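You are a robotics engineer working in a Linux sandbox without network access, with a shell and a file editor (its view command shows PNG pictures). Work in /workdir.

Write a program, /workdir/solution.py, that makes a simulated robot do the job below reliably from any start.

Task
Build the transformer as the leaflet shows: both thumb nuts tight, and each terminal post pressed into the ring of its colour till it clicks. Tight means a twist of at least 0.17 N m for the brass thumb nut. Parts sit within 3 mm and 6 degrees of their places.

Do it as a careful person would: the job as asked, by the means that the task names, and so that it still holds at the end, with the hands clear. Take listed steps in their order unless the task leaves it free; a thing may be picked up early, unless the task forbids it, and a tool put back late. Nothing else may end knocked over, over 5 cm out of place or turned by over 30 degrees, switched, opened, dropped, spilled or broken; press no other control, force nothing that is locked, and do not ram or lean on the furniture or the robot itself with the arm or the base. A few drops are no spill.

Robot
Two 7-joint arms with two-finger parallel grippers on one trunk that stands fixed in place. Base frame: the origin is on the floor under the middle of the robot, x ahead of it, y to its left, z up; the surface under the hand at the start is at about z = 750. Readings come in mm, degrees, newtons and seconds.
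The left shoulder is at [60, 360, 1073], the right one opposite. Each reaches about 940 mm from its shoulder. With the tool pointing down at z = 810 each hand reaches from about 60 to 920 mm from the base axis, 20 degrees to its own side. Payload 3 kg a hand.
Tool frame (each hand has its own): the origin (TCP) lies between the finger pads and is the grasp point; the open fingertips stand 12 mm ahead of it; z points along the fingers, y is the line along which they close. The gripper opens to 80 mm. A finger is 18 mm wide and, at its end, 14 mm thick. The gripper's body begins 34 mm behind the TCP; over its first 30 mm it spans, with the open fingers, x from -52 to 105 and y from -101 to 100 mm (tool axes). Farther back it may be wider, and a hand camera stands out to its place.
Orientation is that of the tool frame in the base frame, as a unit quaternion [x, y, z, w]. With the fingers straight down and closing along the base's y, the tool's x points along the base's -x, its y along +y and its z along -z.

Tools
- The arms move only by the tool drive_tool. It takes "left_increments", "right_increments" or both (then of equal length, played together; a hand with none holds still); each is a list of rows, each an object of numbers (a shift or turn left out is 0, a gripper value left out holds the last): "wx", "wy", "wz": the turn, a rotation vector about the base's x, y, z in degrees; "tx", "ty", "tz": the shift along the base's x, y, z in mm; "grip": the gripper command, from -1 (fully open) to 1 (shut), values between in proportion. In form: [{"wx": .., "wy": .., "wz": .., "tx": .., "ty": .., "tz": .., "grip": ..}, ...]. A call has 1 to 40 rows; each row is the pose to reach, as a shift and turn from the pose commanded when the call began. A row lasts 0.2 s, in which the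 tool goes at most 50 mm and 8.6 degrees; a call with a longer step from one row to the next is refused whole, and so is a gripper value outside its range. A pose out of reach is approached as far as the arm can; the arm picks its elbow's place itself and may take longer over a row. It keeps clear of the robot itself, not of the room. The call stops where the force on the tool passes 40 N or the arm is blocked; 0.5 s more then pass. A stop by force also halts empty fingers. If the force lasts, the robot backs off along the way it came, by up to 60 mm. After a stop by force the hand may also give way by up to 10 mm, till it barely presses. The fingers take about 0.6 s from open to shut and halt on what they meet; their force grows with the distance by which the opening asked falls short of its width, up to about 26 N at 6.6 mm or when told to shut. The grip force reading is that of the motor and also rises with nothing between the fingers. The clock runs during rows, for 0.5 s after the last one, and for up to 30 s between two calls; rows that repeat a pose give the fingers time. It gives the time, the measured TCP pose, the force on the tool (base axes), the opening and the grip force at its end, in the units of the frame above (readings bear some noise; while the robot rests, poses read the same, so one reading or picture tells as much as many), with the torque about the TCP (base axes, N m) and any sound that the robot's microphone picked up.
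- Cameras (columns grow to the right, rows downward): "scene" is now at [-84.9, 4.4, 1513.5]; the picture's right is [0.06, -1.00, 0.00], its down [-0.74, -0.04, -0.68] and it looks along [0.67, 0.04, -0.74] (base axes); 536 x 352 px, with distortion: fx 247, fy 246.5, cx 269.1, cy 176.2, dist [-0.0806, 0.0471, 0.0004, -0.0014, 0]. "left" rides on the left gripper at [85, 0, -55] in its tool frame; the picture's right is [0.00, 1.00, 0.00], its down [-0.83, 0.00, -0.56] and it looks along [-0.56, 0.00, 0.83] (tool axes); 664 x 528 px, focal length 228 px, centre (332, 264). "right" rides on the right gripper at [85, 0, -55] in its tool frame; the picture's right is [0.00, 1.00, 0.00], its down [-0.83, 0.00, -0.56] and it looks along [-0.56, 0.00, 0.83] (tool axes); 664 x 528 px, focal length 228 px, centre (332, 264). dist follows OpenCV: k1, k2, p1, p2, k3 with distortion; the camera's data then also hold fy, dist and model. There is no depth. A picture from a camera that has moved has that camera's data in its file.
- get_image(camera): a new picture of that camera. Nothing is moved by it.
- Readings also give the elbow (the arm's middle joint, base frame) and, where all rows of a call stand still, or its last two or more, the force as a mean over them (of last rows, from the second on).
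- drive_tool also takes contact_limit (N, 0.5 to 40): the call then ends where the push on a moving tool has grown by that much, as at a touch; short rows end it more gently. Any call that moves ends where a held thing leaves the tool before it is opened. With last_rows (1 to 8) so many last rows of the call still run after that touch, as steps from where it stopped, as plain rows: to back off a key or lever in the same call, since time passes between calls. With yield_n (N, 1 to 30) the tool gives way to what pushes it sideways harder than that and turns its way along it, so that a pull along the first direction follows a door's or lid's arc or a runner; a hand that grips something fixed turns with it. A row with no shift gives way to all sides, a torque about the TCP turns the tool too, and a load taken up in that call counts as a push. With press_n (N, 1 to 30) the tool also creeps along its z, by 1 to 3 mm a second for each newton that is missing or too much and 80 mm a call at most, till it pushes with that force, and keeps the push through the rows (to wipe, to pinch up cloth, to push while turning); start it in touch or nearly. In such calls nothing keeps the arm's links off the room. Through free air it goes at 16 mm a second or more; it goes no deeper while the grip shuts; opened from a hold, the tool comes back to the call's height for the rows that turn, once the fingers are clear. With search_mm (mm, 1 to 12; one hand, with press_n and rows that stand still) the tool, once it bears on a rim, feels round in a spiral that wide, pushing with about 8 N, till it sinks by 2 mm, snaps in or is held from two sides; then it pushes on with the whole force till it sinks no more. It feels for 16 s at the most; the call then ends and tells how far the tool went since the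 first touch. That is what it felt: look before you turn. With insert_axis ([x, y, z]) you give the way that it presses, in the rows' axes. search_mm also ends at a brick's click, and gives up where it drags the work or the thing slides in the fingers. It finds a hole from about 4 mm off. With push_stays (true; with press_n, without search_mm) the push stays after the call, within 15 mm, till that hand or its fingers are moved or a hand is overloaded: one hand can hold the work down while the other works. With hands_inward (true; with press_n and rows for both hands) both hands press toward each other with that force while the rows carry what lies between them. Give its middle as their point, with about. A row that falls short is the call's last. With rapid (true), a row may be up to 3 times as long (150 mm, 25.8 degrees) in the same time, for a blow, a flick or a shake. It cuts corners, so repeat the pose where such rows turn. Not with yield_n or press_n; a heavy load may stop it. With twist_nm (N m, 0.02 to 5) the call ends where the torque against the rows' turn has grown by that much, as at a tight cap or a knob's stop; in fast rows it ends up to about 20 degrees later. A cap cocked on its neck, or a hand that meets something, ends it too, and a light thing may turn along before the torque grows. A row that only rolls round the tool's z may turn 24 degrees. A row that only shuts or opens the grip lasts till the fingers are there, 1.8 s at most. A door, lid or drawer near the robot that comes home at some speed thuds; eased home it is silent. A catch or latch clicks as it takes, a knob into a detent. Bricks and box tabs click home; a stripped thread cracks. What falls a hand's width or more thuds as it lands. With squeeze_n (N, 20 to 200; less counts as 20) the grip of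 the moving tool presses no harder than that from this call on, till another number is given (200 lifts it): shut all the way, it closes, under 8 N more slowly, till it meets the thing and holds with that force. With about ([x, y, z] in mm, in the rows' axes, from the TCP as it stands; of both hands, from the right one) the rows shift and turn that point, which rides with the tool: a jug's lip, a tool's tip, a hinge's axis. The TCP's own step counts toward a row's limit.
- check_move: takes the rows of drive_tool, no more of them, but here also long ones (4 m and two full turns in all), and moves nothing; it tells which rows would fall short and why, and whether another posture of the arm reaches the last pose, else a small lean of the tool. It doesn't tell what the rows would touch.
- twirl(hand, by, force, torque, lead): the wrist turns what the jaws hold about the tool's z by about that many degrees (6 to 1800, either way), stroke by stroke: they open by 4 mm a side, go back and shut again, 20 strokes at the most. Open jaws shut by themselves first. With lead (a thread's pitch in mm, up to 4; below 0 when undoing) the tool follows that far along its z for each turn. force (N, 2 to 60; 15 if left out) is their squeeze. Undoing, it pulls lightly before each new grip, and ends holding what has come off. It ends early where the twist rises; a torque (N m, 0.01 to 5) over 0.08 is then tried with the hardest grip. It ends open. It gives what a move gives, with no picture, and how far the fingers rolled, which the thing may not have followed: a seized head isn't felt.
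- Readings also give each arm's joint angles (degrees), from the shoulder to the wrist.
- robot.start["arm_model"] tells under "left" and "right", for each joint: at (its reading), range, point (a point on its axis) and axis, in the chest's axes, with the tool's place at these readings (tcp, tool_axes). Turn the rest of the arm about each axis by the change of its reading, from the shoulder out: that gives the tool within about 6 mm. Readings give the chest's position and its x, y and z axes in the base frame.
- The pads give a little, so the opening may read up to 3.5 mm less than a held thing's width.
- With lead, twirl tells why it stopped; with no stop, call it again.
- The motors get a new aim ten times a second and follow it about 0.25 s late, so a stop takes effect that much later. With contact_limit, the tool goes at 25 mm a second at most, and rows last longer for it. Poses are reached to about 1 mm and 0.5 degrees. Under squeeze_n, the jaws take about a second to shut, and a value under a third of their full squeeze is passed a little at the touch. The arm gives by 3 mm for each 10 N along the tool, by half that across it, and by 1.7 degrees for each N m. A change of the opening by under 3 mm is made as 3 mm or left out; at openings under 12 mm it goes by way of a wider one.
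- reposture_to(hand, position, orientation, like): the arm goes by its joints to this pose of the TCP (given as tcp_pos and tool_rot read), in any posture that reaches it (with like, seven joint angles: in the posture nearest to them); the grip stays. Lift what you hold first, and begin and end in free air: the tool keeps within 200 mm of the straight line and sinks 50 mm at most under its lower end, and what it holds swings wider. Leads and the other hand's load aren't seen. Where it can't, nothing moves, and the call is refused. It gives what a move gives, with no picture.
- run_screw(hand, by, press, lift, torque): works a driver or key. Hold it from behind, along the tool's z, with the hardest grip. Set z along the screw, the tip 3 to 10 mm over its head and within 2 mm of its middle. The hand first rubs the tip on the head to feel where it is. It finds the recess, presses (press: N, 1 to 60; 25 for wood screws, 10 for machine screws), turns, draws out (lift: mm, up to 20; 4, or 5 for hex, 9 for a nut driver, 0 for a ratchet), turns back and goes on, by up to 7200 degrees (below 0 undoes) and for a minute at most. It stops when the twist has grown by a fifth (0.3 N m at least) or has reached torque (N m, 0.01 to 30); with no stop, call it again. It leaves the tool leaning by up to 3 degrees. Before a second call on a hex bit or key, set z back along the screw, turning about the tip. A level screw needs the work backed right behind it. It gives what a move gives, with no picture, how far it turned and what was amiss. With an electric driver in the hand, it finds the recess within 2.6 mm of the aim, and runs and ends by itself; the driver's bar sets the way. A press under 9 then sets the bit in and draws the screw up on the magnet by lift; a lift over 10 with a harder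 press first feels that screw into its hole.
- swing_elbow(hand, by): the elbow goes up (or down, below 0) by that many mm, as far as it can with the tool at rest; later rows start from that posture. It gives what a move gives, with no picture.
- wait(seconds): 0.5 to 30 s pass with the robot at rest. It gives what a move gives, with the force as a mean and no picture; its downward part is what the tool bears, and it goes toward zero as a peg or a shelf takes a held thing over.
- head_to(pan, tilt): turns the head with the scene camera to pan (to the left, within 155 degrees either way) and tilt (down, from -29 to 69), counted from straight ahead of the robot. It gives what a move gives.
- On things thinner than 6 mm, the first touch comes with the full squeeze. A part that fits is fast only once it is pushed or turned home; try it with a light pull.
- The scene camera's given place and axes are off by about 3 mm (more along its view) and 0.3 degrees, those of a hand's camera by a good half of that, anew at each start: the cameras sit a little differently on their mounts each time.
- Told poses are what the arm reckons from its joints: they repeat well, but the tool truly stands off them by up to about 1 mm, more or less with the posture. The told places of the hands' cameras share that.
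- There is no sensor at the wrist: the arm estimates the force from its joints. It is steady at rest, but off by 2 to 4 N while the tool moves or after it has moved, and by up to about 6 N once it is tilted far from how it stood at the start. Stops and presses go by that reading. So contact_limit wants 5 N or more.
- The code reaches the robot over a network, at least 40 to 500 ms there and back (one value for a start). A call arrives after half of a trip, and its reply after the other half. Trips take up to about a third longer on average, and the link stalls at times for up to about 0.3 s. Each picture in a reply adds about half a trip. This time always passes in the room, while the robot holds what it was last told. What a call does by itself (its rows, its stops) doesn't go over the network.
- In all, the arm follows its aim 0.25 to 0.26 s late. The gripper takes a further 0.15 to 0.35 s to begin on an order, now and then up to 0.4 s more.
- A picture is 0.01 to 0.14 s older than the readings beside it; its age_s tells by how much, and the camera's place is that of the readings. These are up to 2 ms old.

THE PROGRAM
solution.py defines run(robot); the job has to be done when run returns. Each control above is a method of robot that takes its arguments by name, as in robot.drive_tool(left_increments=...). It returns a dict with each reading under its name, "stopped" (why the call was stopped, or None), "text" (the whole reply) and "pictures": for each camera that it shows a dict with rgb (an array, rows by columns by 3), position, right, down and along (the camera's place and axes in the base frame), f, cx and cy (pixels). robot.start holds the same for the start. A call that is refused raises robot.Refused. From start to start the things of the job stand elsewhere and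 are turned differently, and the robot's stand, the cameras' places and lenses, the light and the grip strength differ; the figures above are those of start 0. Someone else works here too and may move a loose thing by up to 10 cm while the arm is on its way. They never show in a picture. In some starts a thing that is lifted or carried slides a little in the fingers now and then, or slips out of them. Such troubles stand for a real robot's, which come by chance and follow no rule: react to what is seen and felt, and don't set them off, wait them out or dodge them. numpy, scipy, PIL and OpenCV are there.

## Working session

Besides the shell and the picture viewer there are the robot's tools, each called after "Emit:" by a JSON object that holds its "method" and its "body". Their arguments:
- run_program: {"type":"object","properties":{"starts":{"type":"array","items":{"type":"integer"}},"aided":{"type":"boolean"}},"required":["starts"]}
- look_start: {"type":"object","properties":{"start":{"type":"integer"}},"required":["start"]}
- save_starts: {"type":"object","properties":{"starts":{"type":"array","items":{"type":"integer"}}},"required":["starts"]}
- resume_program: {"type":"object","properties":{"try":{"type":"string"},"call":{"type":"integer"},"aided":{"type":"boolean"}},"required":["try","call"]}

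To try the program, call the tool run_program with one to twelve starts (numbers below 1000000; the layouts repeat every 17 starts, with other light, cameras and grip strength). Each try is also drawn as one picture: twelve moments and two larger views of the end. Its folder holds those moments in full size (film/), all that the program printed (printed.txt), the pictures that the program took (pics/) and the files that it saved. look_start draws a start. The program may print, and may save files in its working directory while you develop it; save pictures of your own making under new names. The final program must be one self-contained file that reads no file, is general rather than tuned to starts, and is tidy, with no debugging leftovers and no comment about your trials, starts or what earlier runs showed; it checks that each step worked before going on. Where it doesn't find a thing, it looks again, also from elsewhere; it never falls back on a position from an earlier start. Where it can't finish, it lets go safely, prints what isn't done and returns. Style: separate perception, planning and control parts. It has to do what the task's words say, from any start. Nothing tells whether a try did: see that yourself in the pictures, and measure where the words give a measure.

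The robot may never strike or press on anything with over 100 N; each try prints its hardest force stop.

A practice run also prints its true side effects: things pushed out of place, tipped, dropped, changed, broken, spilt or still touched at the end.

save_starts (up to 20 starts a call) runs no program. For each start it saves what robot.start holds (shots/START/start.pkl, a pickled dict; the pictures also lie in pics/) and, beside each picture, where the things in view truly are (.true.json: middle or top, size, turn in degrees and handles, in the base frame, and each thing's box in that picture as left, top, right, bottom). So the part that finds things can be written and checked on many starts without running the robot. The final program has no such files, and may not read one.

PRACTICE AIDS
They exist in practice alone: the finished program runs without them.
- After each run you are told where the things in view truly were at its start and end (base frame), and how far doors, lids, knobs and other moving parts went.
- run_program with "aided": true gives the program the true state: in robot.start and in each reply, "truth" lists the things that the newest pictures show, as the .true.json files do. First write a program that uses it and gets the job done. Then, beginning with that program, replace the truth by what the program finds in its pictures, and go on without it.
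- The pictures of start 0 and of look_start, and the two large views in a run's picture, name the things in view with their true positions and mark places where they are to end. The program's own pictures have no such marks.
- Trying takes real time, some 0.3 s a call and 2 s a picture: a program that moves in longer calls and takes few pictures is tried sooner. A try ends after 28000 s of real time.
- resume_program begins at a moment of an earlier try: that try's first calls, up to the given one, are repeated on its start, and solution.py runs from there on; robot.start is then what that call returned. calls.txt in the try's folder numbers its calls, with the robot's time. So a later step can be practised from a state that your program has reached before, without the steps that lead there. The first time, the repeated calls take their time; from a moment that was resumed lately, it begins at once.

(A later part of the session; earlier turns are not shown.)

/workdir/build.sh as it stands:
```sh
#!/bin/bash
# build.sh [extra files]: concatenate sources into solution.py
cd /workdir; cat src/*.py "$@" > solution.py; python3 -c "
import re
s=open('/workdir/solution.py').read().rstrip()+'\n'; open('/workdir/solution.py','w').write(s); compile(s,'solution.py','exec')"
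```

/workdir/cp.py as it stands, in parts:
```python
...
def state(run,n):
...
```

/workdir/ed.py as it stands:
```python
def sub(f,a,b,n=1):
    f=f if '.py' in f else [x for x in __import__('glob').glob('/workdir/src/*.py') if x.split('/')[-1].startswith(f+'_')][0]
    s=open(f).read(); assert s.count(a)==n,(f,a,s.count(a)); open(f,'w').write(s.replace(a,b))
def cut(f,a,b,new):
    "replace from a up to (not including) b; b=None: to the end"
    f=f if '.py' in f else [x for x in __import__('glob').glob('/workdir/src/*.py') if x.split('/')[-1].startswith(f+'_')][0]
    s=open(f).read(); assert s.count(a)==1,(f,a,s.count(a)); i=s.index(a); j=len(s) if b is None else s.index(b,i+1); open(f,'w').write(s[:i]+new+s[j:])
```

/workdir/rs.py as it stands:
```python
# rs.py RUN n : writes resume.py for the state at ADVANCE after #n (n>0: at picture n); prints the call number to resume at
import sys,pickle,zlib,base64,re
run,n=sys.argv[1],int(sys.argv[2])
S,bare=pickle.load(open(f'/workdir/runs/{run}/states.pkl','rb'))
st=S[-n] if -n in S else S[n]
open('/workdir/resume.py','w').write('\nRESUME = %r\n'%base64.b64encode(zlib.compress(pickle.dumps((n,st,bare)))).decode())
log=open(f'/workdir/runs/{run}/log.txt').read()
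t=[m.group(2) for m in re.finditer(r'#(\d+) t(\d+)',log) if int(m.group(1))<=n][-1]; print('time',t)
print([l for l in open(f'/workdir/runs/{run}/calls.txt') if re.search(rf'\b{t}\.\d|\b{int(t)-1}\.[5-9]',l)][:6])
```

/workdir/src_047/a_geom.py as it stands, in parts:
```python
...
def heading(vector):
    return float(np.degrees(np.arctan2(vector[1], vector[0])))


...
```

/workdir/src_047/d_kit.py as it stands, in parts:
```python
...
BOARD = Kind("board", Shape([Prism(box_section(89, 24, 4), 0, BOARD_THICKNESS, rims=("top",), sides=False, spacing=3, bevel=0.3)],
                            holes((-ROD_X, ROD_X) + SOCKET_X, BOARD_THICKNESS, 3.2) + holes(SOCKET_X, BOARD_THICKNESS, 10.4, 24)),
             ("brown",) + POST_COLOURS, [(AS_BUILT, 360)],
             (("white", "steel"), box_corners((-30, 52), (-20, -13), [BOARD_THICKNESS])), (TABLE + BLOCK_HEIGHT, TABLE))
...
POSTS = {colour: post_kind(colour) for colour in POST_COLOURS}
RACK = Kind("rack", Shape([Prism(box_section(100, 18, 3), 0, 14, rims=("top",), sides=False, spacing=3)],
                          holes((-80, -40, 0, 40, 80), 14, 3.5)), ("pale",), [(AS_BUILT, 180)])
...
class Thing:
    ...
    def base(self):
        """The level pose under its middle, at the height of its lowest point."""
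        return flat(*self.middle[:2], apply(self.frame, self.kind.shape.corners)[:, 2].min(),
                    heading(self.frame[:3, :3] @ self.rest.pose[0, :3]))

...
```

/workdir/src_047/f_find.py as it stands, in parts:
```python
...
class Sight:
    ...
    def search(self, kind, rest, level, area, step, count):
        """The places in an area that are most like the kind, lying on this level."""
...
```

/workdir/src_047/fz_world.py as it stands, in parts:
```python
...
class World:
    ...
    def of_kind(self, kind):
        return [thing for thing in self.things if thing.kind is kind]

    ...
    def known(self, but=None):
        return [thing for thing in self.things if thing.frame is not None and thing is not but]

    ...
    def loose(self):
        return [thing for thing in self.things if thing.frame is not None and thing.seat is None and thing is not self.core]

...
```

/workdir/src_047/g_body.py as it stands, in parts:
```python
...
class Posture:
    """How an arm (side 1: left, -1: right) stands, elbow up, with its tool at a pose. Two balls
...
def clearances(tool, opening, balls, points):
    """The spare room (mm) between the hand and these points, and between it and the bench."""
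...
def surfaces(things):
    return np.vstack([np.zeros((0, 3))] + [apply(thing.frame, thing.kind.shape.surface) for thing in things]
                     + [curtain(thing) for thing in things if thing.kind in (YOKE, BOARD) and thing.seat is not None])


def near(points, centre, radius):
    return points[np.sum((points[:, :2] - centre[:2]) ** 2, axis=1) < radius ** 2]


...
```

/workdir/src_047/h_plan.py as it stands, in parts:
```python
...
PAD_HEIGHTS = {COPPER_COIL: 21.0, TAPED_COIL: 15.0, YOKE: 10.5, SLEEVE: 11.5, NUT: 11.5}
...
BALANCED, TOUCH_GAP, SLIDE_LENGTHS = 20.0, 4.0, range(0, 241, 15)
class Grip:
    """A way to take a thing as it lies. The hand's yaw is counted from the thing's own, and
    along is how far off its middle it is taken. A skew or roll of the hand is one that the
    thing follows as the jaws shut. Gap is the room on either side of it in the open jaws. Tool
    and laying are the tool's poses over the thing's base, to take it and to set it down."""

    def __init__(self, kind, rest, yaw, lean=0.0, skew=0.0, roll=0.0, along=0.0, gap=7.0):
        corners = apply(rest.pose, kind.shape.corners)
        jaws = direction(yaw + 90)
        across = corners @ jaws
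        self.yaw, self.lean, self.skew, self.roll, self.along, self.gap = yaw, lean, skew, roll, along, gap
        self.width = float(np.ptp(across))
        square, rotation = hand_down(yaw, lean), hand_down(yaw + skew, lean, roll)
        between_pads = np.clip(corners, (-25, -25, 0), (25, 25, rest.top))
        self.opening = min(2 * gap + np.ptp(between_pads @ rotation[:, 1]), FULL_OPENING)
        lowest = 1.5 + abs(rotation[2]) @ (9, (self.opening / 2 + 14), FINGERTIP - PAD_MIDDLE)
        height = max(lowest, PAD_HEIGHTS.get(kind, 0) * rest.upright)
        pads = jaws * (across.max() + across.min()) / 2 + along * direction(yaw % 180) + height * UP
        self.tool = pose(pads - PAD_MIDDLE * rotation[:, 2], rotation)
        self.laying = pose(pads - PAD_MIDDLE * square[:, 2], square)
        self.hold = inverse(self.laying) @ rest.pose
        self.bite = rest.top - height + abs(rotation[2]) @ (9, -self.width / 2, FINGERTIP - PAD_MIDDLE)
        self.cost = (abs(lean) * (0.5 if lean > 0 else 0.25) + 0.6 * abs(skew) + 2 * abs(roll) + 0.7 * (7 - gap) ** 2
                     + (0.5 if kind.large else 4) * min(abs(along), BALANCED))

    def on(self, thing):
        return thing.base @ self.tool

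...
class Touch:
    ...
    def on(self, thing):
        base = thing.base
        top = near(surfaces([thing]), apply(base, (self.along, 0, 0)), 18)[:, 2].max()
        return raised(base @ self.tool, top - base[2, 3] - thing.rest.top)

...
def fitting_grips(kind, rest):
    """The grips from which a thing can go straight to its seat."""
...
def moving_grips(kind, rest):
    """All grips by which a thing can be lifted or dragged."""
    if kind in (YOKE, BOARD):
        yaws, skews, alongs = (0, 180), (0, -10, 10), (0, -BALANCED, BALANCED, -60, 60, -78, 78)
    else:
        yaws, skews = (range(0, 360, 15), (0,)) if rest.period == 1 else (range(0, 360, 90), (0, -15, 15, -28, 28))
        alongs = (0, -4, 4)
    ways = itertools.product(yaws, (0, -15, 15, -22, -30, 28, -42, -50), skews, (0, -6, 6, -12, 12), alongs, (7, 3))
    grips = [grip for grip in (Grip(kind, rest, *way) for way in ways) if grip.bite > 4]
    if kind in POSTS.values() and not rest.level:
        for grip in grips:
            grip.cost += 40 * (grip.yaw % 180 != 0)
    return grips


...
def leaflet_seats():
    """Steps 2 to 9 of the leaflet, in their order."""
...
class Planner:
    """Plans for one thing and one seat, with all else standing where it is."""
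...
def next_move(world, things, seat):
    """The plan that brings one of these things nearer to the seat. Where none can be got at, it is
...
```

```bash
cd /workdir && grep -n -E "TROUBLE|TAKE.*board|DRAG|DOWN|perched|SURVEY|follow board|ADVANCE.*board" runs/053_start1802/log.txt | cut -c1-135 | sed -n 1,50p; echo; grep -n -B12 -A3 "core is not where" runs/053_start1805/log.txt | cut -c1-150 | sed -e 's/F \[[^]]*\]//' -e 's/  */ /g'
```

```text
25:SURVEY  missing []
138:TROUBLE the right arm was stopped: stopped in row 4 (right hand): the held thing left the tool; the commanded pose is now the measu
285:DOWN [490. 150. 750.] -15.0
331:DOWN [615. 300. 750.] 90.0
416:ADVANCE after #275 the board
417:TROUBLE there is no way to get at a board
427:ADVANCE after #281 the board
428:TROUBLE there is no way to get at a board
438:ADVANCE after #287 the board
439:TROUBLE there is no way to get at a board
449:ADVANCE after #293 the board
450:TROUBLE there is no way to get at a board
471:ADVANCE after #307 the board
491:SURVEY  missing []
492:TAKE right board [ 708.1 -161.9  762. ] -90.6 yaw0 l0.0 s0.0 r0.0 a-10 g2 
495: follow board 121 True q0.91 [ 708.4 -161.6  762. ] -90.6 rest0
654:DOWN [515. -50. 750.] -150.0
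703:DOWN [515. -50. 750.] -150.0
757:DOWN [490.  75. 750.] 165.0
805:DOWN [490.  50. 750.] 165.0
856:DOWN [515. -50. 750.] -75.0
858:TROUBLE the right arm was stopped: stopped in row 16 (right hand): the held thing left the tool; the commanded pose is now the meas

417- #297 image right
418- core True q0.79 [744.9 -94.5 750. ] -87.9
419- #298 t757 r 2r [ 746.4 -129.9 870.7] op 63.8 J 4 46 18 82 -16 54 -65 
420- #299 t760 r 6r {'contact_limit': 14.0} [ 746.7 -129.5 840.9] op 63.8 J 5 49 18 82 -17 52 -65 
421- settled err [ 0.5 -0. 0.4] off [0. 0. 0.]
422-DRAG to [745.9 6. 822. ] 92.1
423- #300 t762 r 1r [ 746.4 -129.5 840.4] op 49.8 J 5 49 18 82 -17 52 -65 
424- #301 t766 r 19r [748.2 -4.1 838.9] op 49.8 J 17 60 17 60 -18 62 -57 
425- #302 t768 r 1r [748.2 -4.2 838.9] op 63.8 J 17 60 17 60 -18 62 -57 
426- #303 t770 r 4r [746. 5.2 894.9] op 63.8 J 18 56 18 60 -16 66 -58 
427- #304 image right
428- core False q0.37 [744.7 26. 750. ] -87.9
429:TROUBLE the core is not where it was
430-CLEAR [744.7 26. 753.2]
431- #305 t772 r 1r [746.3 5.5 895.4] op 63.8 J 18 56 18 60 -16 66 -58 
432- #306 t774 r 1r [746.2 5.5 895.3] op 63.8 J 18 56 18 60 -16 66 -58 
```

```bash
cd /workdir && ./build.sh dev.py && cat > t95.py <<'E'
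from cp import *
import time
for n in (-275,-281,-287):
    w,st=state('053_start1802',n)
    b=w.board; print(n,'board',b.base[:3,3],round(heading(b.base[:,0]),1),b.perched,b.tilted,b.face_down, 'fix',[f.frame[:3,3] for f in w.fixtures])
    for t in w.loose():
        if norm((t.middle-b.middle)[:2])<170 and t is not b: print('   ',t.kind.name,t.middle,round(heading(t.base[:,0])))
    if n==-275:
        P=Planner(w,b,leaflet_seats()[11]); pts=np.vstack([near(P.points,b.middle,400),surfaces([b])])
        for g in fitting_grips(b.kind,b.rest):
            if g.gap==2:
                tool=g.on(b); print(g.yaw,g.along,[(round(Posture(s,tool).strain),np.round(clearances(tool,g.opening,Posture(s,tool).balls,pts),1)) for s in (1,-1)])
        print('clutter near',len(near(w.bench.points,b.middle,120)))
E
OMP_NUM_THREADS=1 timeout 300 python3 -u t95.py; sed -n 416,428p runs/053_start1802/log.txt | cut -c1-120
```

```text
-275 board [ 708.39 -161.96  762.  ] -90.5 False False False fix [array([ 708.39, -161.96,  750.  ])]
    rack [ 650.53 -187.18  757.  ] 90
    nut [781.48 -70.93 759.15] -1
    black post [ 811.24 -158.32  757.24] 88
ADVANCE after #275 the board
TROUBLE there is no way to get at a board
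CLEAR [648.4  -6.4 929.4]
  #276 t488 l 1r  [648.4  -6.5 929.4] F [-0.8  0.  -1.6] op 28.9 J 38 34 -8 91 5 55 -16 
  #277 t489 l 1r  [648.4  -6.5 929.4] F [-0.7 -0.1 -1.7] op 33.9 J 38 34 -8 91 5 55 -16 
  #278 t490 l 6r  [647.8  -6.5 979.8] F [ 0.2  0.8 -2.4] op 33.9 J 38 30 -8 89 4 61 -16 
  #280 t494 l 8r  [607.6  -6.  960.8] F [ 0.4  0.1 -1.3] op 80.0 J 46 26 -14 100 8 55 29 
  #281 image left
 block
 follow rack 120 False q0.56 [ 650.5 -187.2  750. ] 89.8 rest0
 review missing [] 
ADVANCE after #281 the board
TROUBLE there is no way to get at a boardTraceback (most recent call last):
  File "/workdir/t95.py", line 12, in <module>
    tool=g.on(b); print(g.yaw,g.along,[(round(Posture(s,tool).strain),np.round(clearances(tool,g.opening,Posture(s,tool).balls,pts),1)) for s in (1,-1)])
                                        ~~~~~^^^^^^^^^^^^^^^^^^^^^^^^
OverflowError: cannot convert float infinity to integer
```

```bash
cd /workdir && cat > t95.py <<'E'
from cp import *
import time
for run,n in (('053_start1802',-275),('053_start1802',-293),('053_start1802',-307)):
    w,st=state(run,n)
    b=w.board; r=w.of_kind(RACK)[0]; print(n,'rack',r.frame[:3,3],round(heading(r.frame[:,0]),1),r.quality)
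    if b.frame is None: print('board none'); continue
    P=Planner(w,b,leaflet_seats()[11]); pts=np.vstack([near(P.points,b.middle,400),surfaces([b])])
    own=np.vstack([surfaces(w.known()+w.fixtures)])
    for g in fitting_grips(b.kind,b.rest):
        if g.gap==2 and g.yaw==0:
            tool=g.on(b); print(' ',g.yaw,g.along,[np.round(clearances(tool,g.opening,Posture(-1,tool).balls,p),1) for p in (pts,own,surfaces([r]))])
    print('  clutter near',near(w.bench.points,b.middle,90)[::6][:8].round(0).tolist())
E
OMP_NUM_THREADS=1 timeout 300 python3 -u t95.py; grep -h "TAKE.* board" runs/04[4-9]_start17{34,51,68,85}/log.txt 2>/dev/null | cut -c1-100; python3 - <<'E'
import json,glob
for f in glob.glob('/workdir/shots/0/pics/*.true.json')[:1]:
    for t in json.load(open(f)):
        if re.search('rack|block|board',t['name']) if (re:=__import__('re')) else 0: print(t)
E
```

```text
-275 rack [ 650.53 -187.18  750.  ] 89.8 0.5648695360854536
  0 0 [array([-1.2, 15.5]), array([-1.2, 15.5]), array([-1.2, 15.5])]
  0 -10 [array([-1.2, 15.5]), array([-1.2, 15.5]), array([-1.2, 15.5])]
  0 10 [array([-1.2, 15.5]), array([-1.2, 15.5]), array([-1.2, 15.5])]
  clutter near []
-293 rack [ 649.43 -185.73  750.  ] 90.1 0.6869598340929031
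  0 0 [array([-0.7, 15.5]), array([-0.7, 15.5]), array([-0.7, 15.5])]
  0 -10 [array([-0.5, 15.5]), array([-0.5, 15.5]), array([-0.5, 15.5])]
  0 10 [array([-0.8, 15.5]), array([-0.8, 15.5]), array([-0.8, 15.5])]
  clutter near []
-307 rack [ 648.96 -184.42  750.  ] 90.2 0.6037811603276766
board none
TAKE right board [ 707.5 -161.7  762. ] -90.6 yaw0 l0.0 s0.0 r0.0 a0 g2 
TAKE right board [ 709.1 -162.2  762. ] -90.7 yaw0 l0.0 s0.0 r0.0 a0 g2 
TAKE right board [ 707.9 -162.   762. ] -90.5 yaw0 l0.0 s0.0 r0.0 a0 g2 Traceback (most recent call last):
  File "<stdin>", line 4, in <module>
TypeError: string indices must be integers, not 'str'
```

```bash
cd /workdir && python3 - <<'E'
from ed import *
sub('h','''    thing follows as the jaws shut. Gap is the room on either side of it in the open jaws. Tool
    and laying are the tool's poses over the thing's base, to take it and to set it down."""

    def __init__(self, kind, rest, yaw, lean=0.0, skew=0.0, roll=0.0, along=0.0, gap=7.0):''','''    thing follows as the jaws shut. Gap is the room on either side of it in the open jaws, and
    lift keeps them higher than usual. Tool and laying are the tool's poses over the thing's base,
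    to take it and to set it down."""

    def __init__(self, kind, rest, yaw, lean=0.0, skew=0.0, roll=0.0, along=0.0, gap=7.0, lift=0.0):''')
sub('h','height = max(lowest, PAD_HEIGHTS.get(kind, 0) * rest.upright)','height = max(lowest, PAD_HEIGHTS.get(kind, 0) * rest.upright) + lift')
sub('h','''                     + (0.5 if kind.large else 4) * min(abs(along), BALANCED))''','''                     + (0.5 if kind.large else 4) * min(abs(along), BALANCED) + 20 * lift)''')
sub('h','''    if kind in POSTS.values() and not rest.level:
        for grip in grips:''','''    if kind is BOARD:
        grips += [Grip(kind, rest, yaw, gap=4, lift=2) for yaw in yaws]
    if kind in POSTS.values() and not rest.level:
        for grip in grips:''')
E
cat > t95.py <<'E'
from cp import *
import time
for run,n in (('053_start1802',-275),('053_start1802',-293)):
    w,st=state(run,n); t=time.time()
    p=next_move(w,[w.board],leaflet_seats()[11]); print(p and (p.cost,p.side,p.grip.yaw,p.grip.gap,p.grip.bite,p.spot[:3,3]),time.time()-t)
E
OMP_NUM_THREADS=1 timeout 500 python3 -u t95.py; python3 lint.py | grep -v foreign
```

```text
(np.float64(122.4828679583984), -1, 0, 4, np.float64(4.499999999999991), array([465., 100., 750.])) 4.222926616668701
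(np.float64(122.48855323946003), -1, 0, 4, np.float64(4.499999999999991), array([465., 100., 750.])) 2.7805795669555664
undefined set()
unused names set()
unused attrs set()
long lines 0 lines 2449
```

```bash
cd /workdir && python3 rs.py 053_start1802 275 && ./build.sh dev.py resume.py
```

```text
time 466
['275 465.6 s drive_tool\n']
```

Emit:
{"method": "resume_program", "body": {"try": "runs/053_start1802", "call": 275}}

```text
start 1802: the program ran to its end; ended at 1554 s after 388 calls; force stops 0; side effects: none; picture: runs/054_start1802/film.png
truly, at the start (base frame, mm): transformer core middle [648.0, 70.0, 820.0], turned -90.0 degrees; green spacer middle [519.0, 54.0, 755.0], turned 163.0 degrees; green spacer middle [604.0, 451.0, 755.0], turned 80.0 degrees; bare copper coil middle [440.0, 293.0, 762.0], turned -12.0 degrees; bare copper coil middle [561.0, 286.0, 762.0], turned -32.0 degrees; green spacer middle [703.0, 446.0, 755.0], turned 32.0 degrees; green spacer middle [552.0, 155.0, 755.0], turned 72.0 degrees; taped coil middle [468.0, 374.0, 760.0], turned -138.0 degrees; taped coil middle [465.0, 172.0, 760.0], turned -140.0 degrees; core yoke middle [765.0, 194.0, 758.0], turned 93.0 degrees; porcelain sleeve middle [585.0, -148.0, 757.0], turned 4.0 degrees; porcelain sleeve middle [531.0, -223.0, 757.0], turned -112.0 degrees; terminal board middle [708.0, -162.0, 766.0], turned -91.0 degrees; brass thumb nut middle [425.0, -211.0, 757.0], turned -24.0 degrees; brass thumb nut middle [782.0, -71.0, 757.0], turned -67.0 degrees; green terminal post middle [737.0, 36.0, 757.0], turned -92.0 degrees
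truly, at the end (base frame, mm): transformer core middle [648.0, 70.0, 820.0], turned -89.0 degrees; green spacer middle [649.0, 36.0, 817.0], turned 91.0 degrees; green spacer middle [648.0, 105.0, 817.0], turned 91.0 degrees; bare copper coil middle [648.0, 35.0, 800.0], turned -89.0 degrees; bare copper coil middle [648.0, 106.0, 800.0], turned 1.0 degrees; green spacer middle [648.0, 105.0, 783.0], turned 1.0 degrees; green spacer middle [648.0, 35.0, 783.0], turned -179.0 degrees; taped coil middle [649.0, 35.0, 832.0], turned 91.0 degrees; taped coil middle [648.0, 105.0, 832.0], turned -179.0 degrees; core yoke middle [649.0, 71.0, 853.0], turned 91.0 degrees; porcelain sleeve middle [648.0, 146.0, 868.0], turned 101.0 degrees; porcelain sleeve middle [650.0, -6.0, 868.0], turned 9.0 degrees; terminal board middle [649.0, 70.0, 879.0], turned -89.0 degrees; brass thumb nut middle [647.0, 146.0, 890.0], turned 63.0 degrees; brass thumb nut middle [649.0, -6.0, 890.0], turned -56.0 degrees; green terminal post middle [649.0, 48.0, 888.0], turned -136.0 degrees
The transformer is built: both nuts are tight and all five posts have clicked home.
```

```bash
cd /workdir && sed -n 1,32p runs/054_start1802/log.txt | cut -c1-150 | sed -e 's/F \[[^]]*\]//' -e 's/  */ /g'; grep TROUBLE runs/054_start1802/log.txt | cut -c1-120; python3 rs.py 053_start1803 359; grep -n -E "#35[5-9] " runs/053_start1803/log.txt | cut -c1-80
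```

```text
ADVANCE after #275 the board
 #277 t474 l 25r [ 469. 520.2 1069.7] op 28.9 J 12 -22 -32 138 -13 61 -11 
TAKE right board [ 708.4 -162. 762. ] -90.5 yaw0 l0.0 s0.0 r0.0 a0.0 g4 
 #279 t478 r 14r [ 708. -162.1 832.7] op 55.8 J 3 41 16 96 -15 44 -64 
 #280 image right
 follow board 121 True q0.88 [ 708.3 -161.5 762. ] -90.7 rest0
 #281 t481 r 2r [ 708.6 -162.3 808.1] op 55.8 J 3 44 16 96 -16 42 -63 
 #282 t482 r 6r {'contact_limit': 14.0} [ 708.3 -161.9 778.6] op 55.6 J 4 47 15 95 -17 40 -63 
 settled err [ 0. -0.4 1.1] off [0. 0. 0.]
 #283 t484 r 1r [ 708.1 -161.9 778.3] op 47.2 J 4 48 15 95 -17 40 -63 
DOWN [465. 100. 750.] 0.0
 #285 t488 r 16r [464.8 100.1 796.2] op 47.2 J 15 42 34 111 -37 38 -108 
 #286 t490 r 6r {'contact_limit': 14.0} [464.9 99.4 766.3] op 47.2 J 17 46 32 109 -39 37 -106 
 #287 t492 r 1r [464.8 99.5 766.3] op 56.2 J 17 46 32 109 -39 37 -107 
 #288 t493 r 4r [464.9 99.4 821.1] op 56.2 J 13 39 36 111 -35 41 -109 
 #289 image right
 follow board 121 True q0.90 [465.2 99.9 750. ] -0.1 rest0
ADVANCE after #289 the board
TAKE right board [465.2 99.9 750. ] -0.1 yaw0 l0.0 s0.0 r0.0 a0 g7 
 #291 t496 r 3r [465.8 99.6 818.6] op 62.1 J 14 40 36 111 -35 41 -109 
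 #292 image right
 follow board 121 True q0.90 [465.1 99.7 750. ] -0.1 rest0
 #293 t499 r 2r [465.1 99.8 794.2] op 62.1 J 15 43 34 110 -37 39 -108 
 #294 t501 r 6r {'contact_limit': 14.0} [465.2 99.3 763.8] op 62.1 J 17 46 32 109 -39 37 -106 
 settled err [ 0.1 -0.4 0.3] off [0. 0. 0.]
 #295 t502 r 1r [465.2 99.3 763.9] op 47.5 J 17 46 32 109 -39 37 -106 
OVER x0 yaw0.0
 #297 t507 r 16r [543.7 68.9 945.1] op 47.5 J 20 26 24 104 -13 52 -40 
 #298 image right
 hold q0.79 [ 0.2 0.1 13.9] d[0.3 0.1 0.1] [-0. 0. 0.1]
 core True q0.68 [648.3 70.8 750. ] -89.8
 #299 t509 r 8r [648.7 70.2 920.5] op 47.5 J 21 43 20 80 -16 60 -46 
TROUBLE the right arm was stopped: stopped in row 8 (right hand): the held thing left the tool; the commanded pose is no
TROUBLE the jaws read 0 mm on the yellow post
TROUBLE the right arm was stopped: stopped in row 8 (right hand): the held thing left the tool; the commanded pose is no
time 1013
['358 1012.9 s drive_tool\n', '359 1013.3 s get_image\n']
523:  #356 t1006 r 30r  [ 469.6 -520.2 1070.2] F [ 1.7  1.  -1.3] op 38.4 J -13 
525:  #358 t1013 l 25r  [748.3 144.2 953.6] F [0.4 0.7 0.6] op 37.8 J 8 38 12 81
526:  #359 image left
```

```bash
cd /workdir && ./build.sh dev.py resume.py && echo ok
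```

```text
ok
```

Emit:
{"method": "resume_program", "body": {"try": "runs/053_start1803", "call": 359}}

```text
start 1803: the program ran to its end; ended at 1533 s after 235 calls; force stops 0; side effects: none; picture: runs/055_start1803/film.png
truly, at the start (base frame, mm): transformer core middle [748.0, 70.0, 820.0], turned -90.0 degrees; green spacer middle [673.0, 417.0, 755.0], turned -36.0 degrees; green spacer middle [549.0, 48.0, 755.0], turned 120.0 degrees; bare copper coil middle [586.0, 258.0, 762.0], turned -7.0 degrees; bare copper coil middle [818.0, 443.0, 762.0], turned -160.0 degrees; green spacer middle [734.0, 286.0, 755.0], turned -163.0 degrees; green spacer middle [839.0, 304.0, 755.0], turned -150.0 degrees; taped coil middle [625.0, 140.0, 760.0], turned 7.0 degrees; taped coil middle [648.0, 332.0, 760.0], turned 174.0 degrees; core yoke middle [851.0, 122.0, 758.0], turned 107.0 degrees; porcelain sleeve middle [631.0, -143.0, 757.0], turned 164.0 degrees; porcelain sleeve middle [851.0, -38.0, 757.0], turned -67.0 degrees; terminal board middle [814.0, -189.0, 766.0], turned -88.0 degrees; brass thumb nut middle [651.0, -234.0, 757.0], turned -20.0 degrees; brass thumb nut middle [687.0, -95.0, 757.0], turned -38.0 degrees; green terminal post middle [922.0, -173.0, 757.0], turned -91.0 degrees
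truly, at the end (base frame, mm): transformer core middle [747.0, 70.0, 820.0], turned -90.0 degrees; green spacer middle [748.0, 105.0, 817.0], turned 0.0 degrees; green spacer middle [747.0, 35.0, 783.0], turned 91.0 degrees; bare copper coil middle [747.0, 36.0, 800.0], turned 90.0 degrees; bare copper coil middle [748.0, 105.0, 800.0], turned 90.0 degrees; green spacer middle [747.0, 105.0, 783.0], turned 90.0 degrees; green spacer middle [748.0, 35.0, 817.0], turned -90.0 degrees; taped coil middle [747.0, 105.0, 832.0], turned -90.0 degrees; taped coil middle [748.0, 35.0, 832.0], turned -90.0 degrees; core yoke middle [748.0, 71.0, 853.0], turned 90.0 degrees; porcelain sleeve middle [747.0, -5.0, 868.0], turned 7.0 degrees; terminal board middle [747.0, 70.0, 879.0], turned -89.0 degrees; brass thumb nut middle [747.0, -6.0, 890.0], turned -157.0 degrees; brass thumb nut middle [747.0, 146.0, 890.0], turned 40.0 degrees; green terminal post middle [748.0, 48.0, 888.0], turned -120.0 degrees; black terminal post middle [747.0, 114.0, 888.0], turned 99.0 degrees
The transformer is built: both nuts are tight and all five posts have clicked home.
```

```bash
cd /workdir; sed -n 1,50p runs/055_start1803/log.txt | cut -c1-170 | sed -e 's/F \[[^]]*\]//' -e 's/  */ /g' | grep -v "1r" | head -40; grep TROUBLE runs/055_start1803/log.txt | cut -c1-120; cp -r src src_055
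```

```text
TIGHTEN left -76.0 240 fully=1
 #361 t1015 l 3r [748.5 144.5 953.9] op 37.8 J 8 38 12 81 -9 62 -8 
 #362 image left
 core True q0.86 [747.9 68.5 750. ] -89.8
 #363 t1018 l 3r [747.6 144.5 920.3] op 37.8 J 8 40 12 82 -9 59 -8 
 #364 t1019 l 5r {'contact_limit': 14.0} [747.7 144.6 898.3] op 37.8 J 8 42 12 83 -9 56 -8 
 settled err [ 0.1 0.1 -0.2] off [0. 0. 0.]
 #365 t1028 l twirl {'by': 180.0, 'force': 60, 'torque': 0.6} [747.7 146.6 898.8] op 38.0 J -11 49 39 82 -32 61 -176 fingers rolled: 180.0 strokes: 2
 #366 t1033 l 22r [747.8 144.8 898.2] op 38.0 J 9 42 10 84 -8 55 -22 
 #367 t1035 l 2r [746.7 145.4 898.4] op 38.0 J 12 41 8 84 -6 55 -9 
 #368 t1036 l 2r [747.1 144.6 898.6] op 38.0 J 14 41 5 84 -4 55 5 
 #370 t1042 l 12r {'twist_nm': 0.17} [747.7 145.9 898.4] op 23.6 J 10 41 9 84 -8 55 -17 
 #372 t1044 l 2r [747.1 144.8 898.4] op 38.6 J 12 41 8 84 -6 55 -9 
 resists False
 #373 t1054 l twirl {'by': 180.0, 'force': 60, 'torque': 0.6} [746.9 146.1 898.5] op 37.6 J -11 48 38 82 -32 60 -176 fingers rolled: 180.0 strokes: 2
 #375 t1060 l 2r [747.6 144.5 899.1] op 37.6 J 12 41 7 84 -6 56 -9 
 #376 t1061 l 2r [747.6 144.3 898.8] op 37.6 J 14 41 4 83 -4 56 4 
 #378 t1066 l 12r {'twist_nm': 0.17} [748.7 145.3 898.9] op 23.6 J 11 42 8 83 -6 56 -15 STOP stopped in row 12 (left hand): the torque grew by the amount
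 resists True
 #381 t1088 l twirl {'by': 180.0, 'force': 60, 'torque': 0.6} [748.4 147.2 899.1] op 36.8 J -10 48 37 82 -31 61 -175 fingers rolled: 180.0 strokes: 3
 #383 t1094 l 2r [747.6 144.5 898.2] op 36.8 J 13 42 6 83 -6 56 -10 
 #384 t1095 l 2r [747.1 144.3 898.2] op 36.8 J 15 41 4 84 -3 55 4 
 #386 t1098 l 12r {'twist_nm': 0.17} [747.6 146.3 897.9] op 24.0 J 14 41 4 84 -3 55 4 STOP stopped in row 2 (left hand): the torque grew by the amount as
 #388 t1100 l 2r [747.5 144.4 899. ] op 39.0 J 12 41 6 84 -5 55 -10 
 resists True
 #390 t1103 l 4r [747.3 144.1 953.6] op 39.0 J 12 37 7 82 -5 61 -10 
TIGHTEN left 76.0 225 fully=1
 #392 t1106 l 6r [747.7 -8. 953.6] op 39.0 J 23 53 10 56 -8 72 -13 
 #393 image left
 core True q0.83 [747.6 69.3 750. ] -89.5
 #394 t1108 l 3r [748.4 -7. 920.8] op 39.0 J 23 54 10 57 -9 69 -13 
 #395 t1110 l 5r {'contact_limit': 14.0} [748.3 -7.2 899. ] op 39.0 J 23 56 10 58 -9 66 -13 
 settled err [ 0.1 -0.5 0.5] off [0. 0. 0.]
 #396 t1120 l twirl {'by': 180.0, 'force': 60, 'torque': 0.6} [747.6 -5.3 898.5] op 37.7 J 9 60 35 58 -32 70 -184 fingers rolled: 180.0 strokes: 2
 #398 t1126 l 2r [748.9 -6.7 898.9] op 37.7 J 24 56 8 58 -7 66 -13 
 #399 t1128 l 2r [748.9 -6.5 898.6] op 37.7 J 25 55 6 58 -5 66 1 
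 #401 t1130 l 12r {'twist_nm': 0.17} [748.8 -6.6 898.3] op 23.9 J 25 56 6 58 -5 66 0 STOP stopped in row 2 (left hand): the torque grew by the amount
```

```bash
cd /workdir && ./build.sh dev.py && echo built
```

```text
built
```

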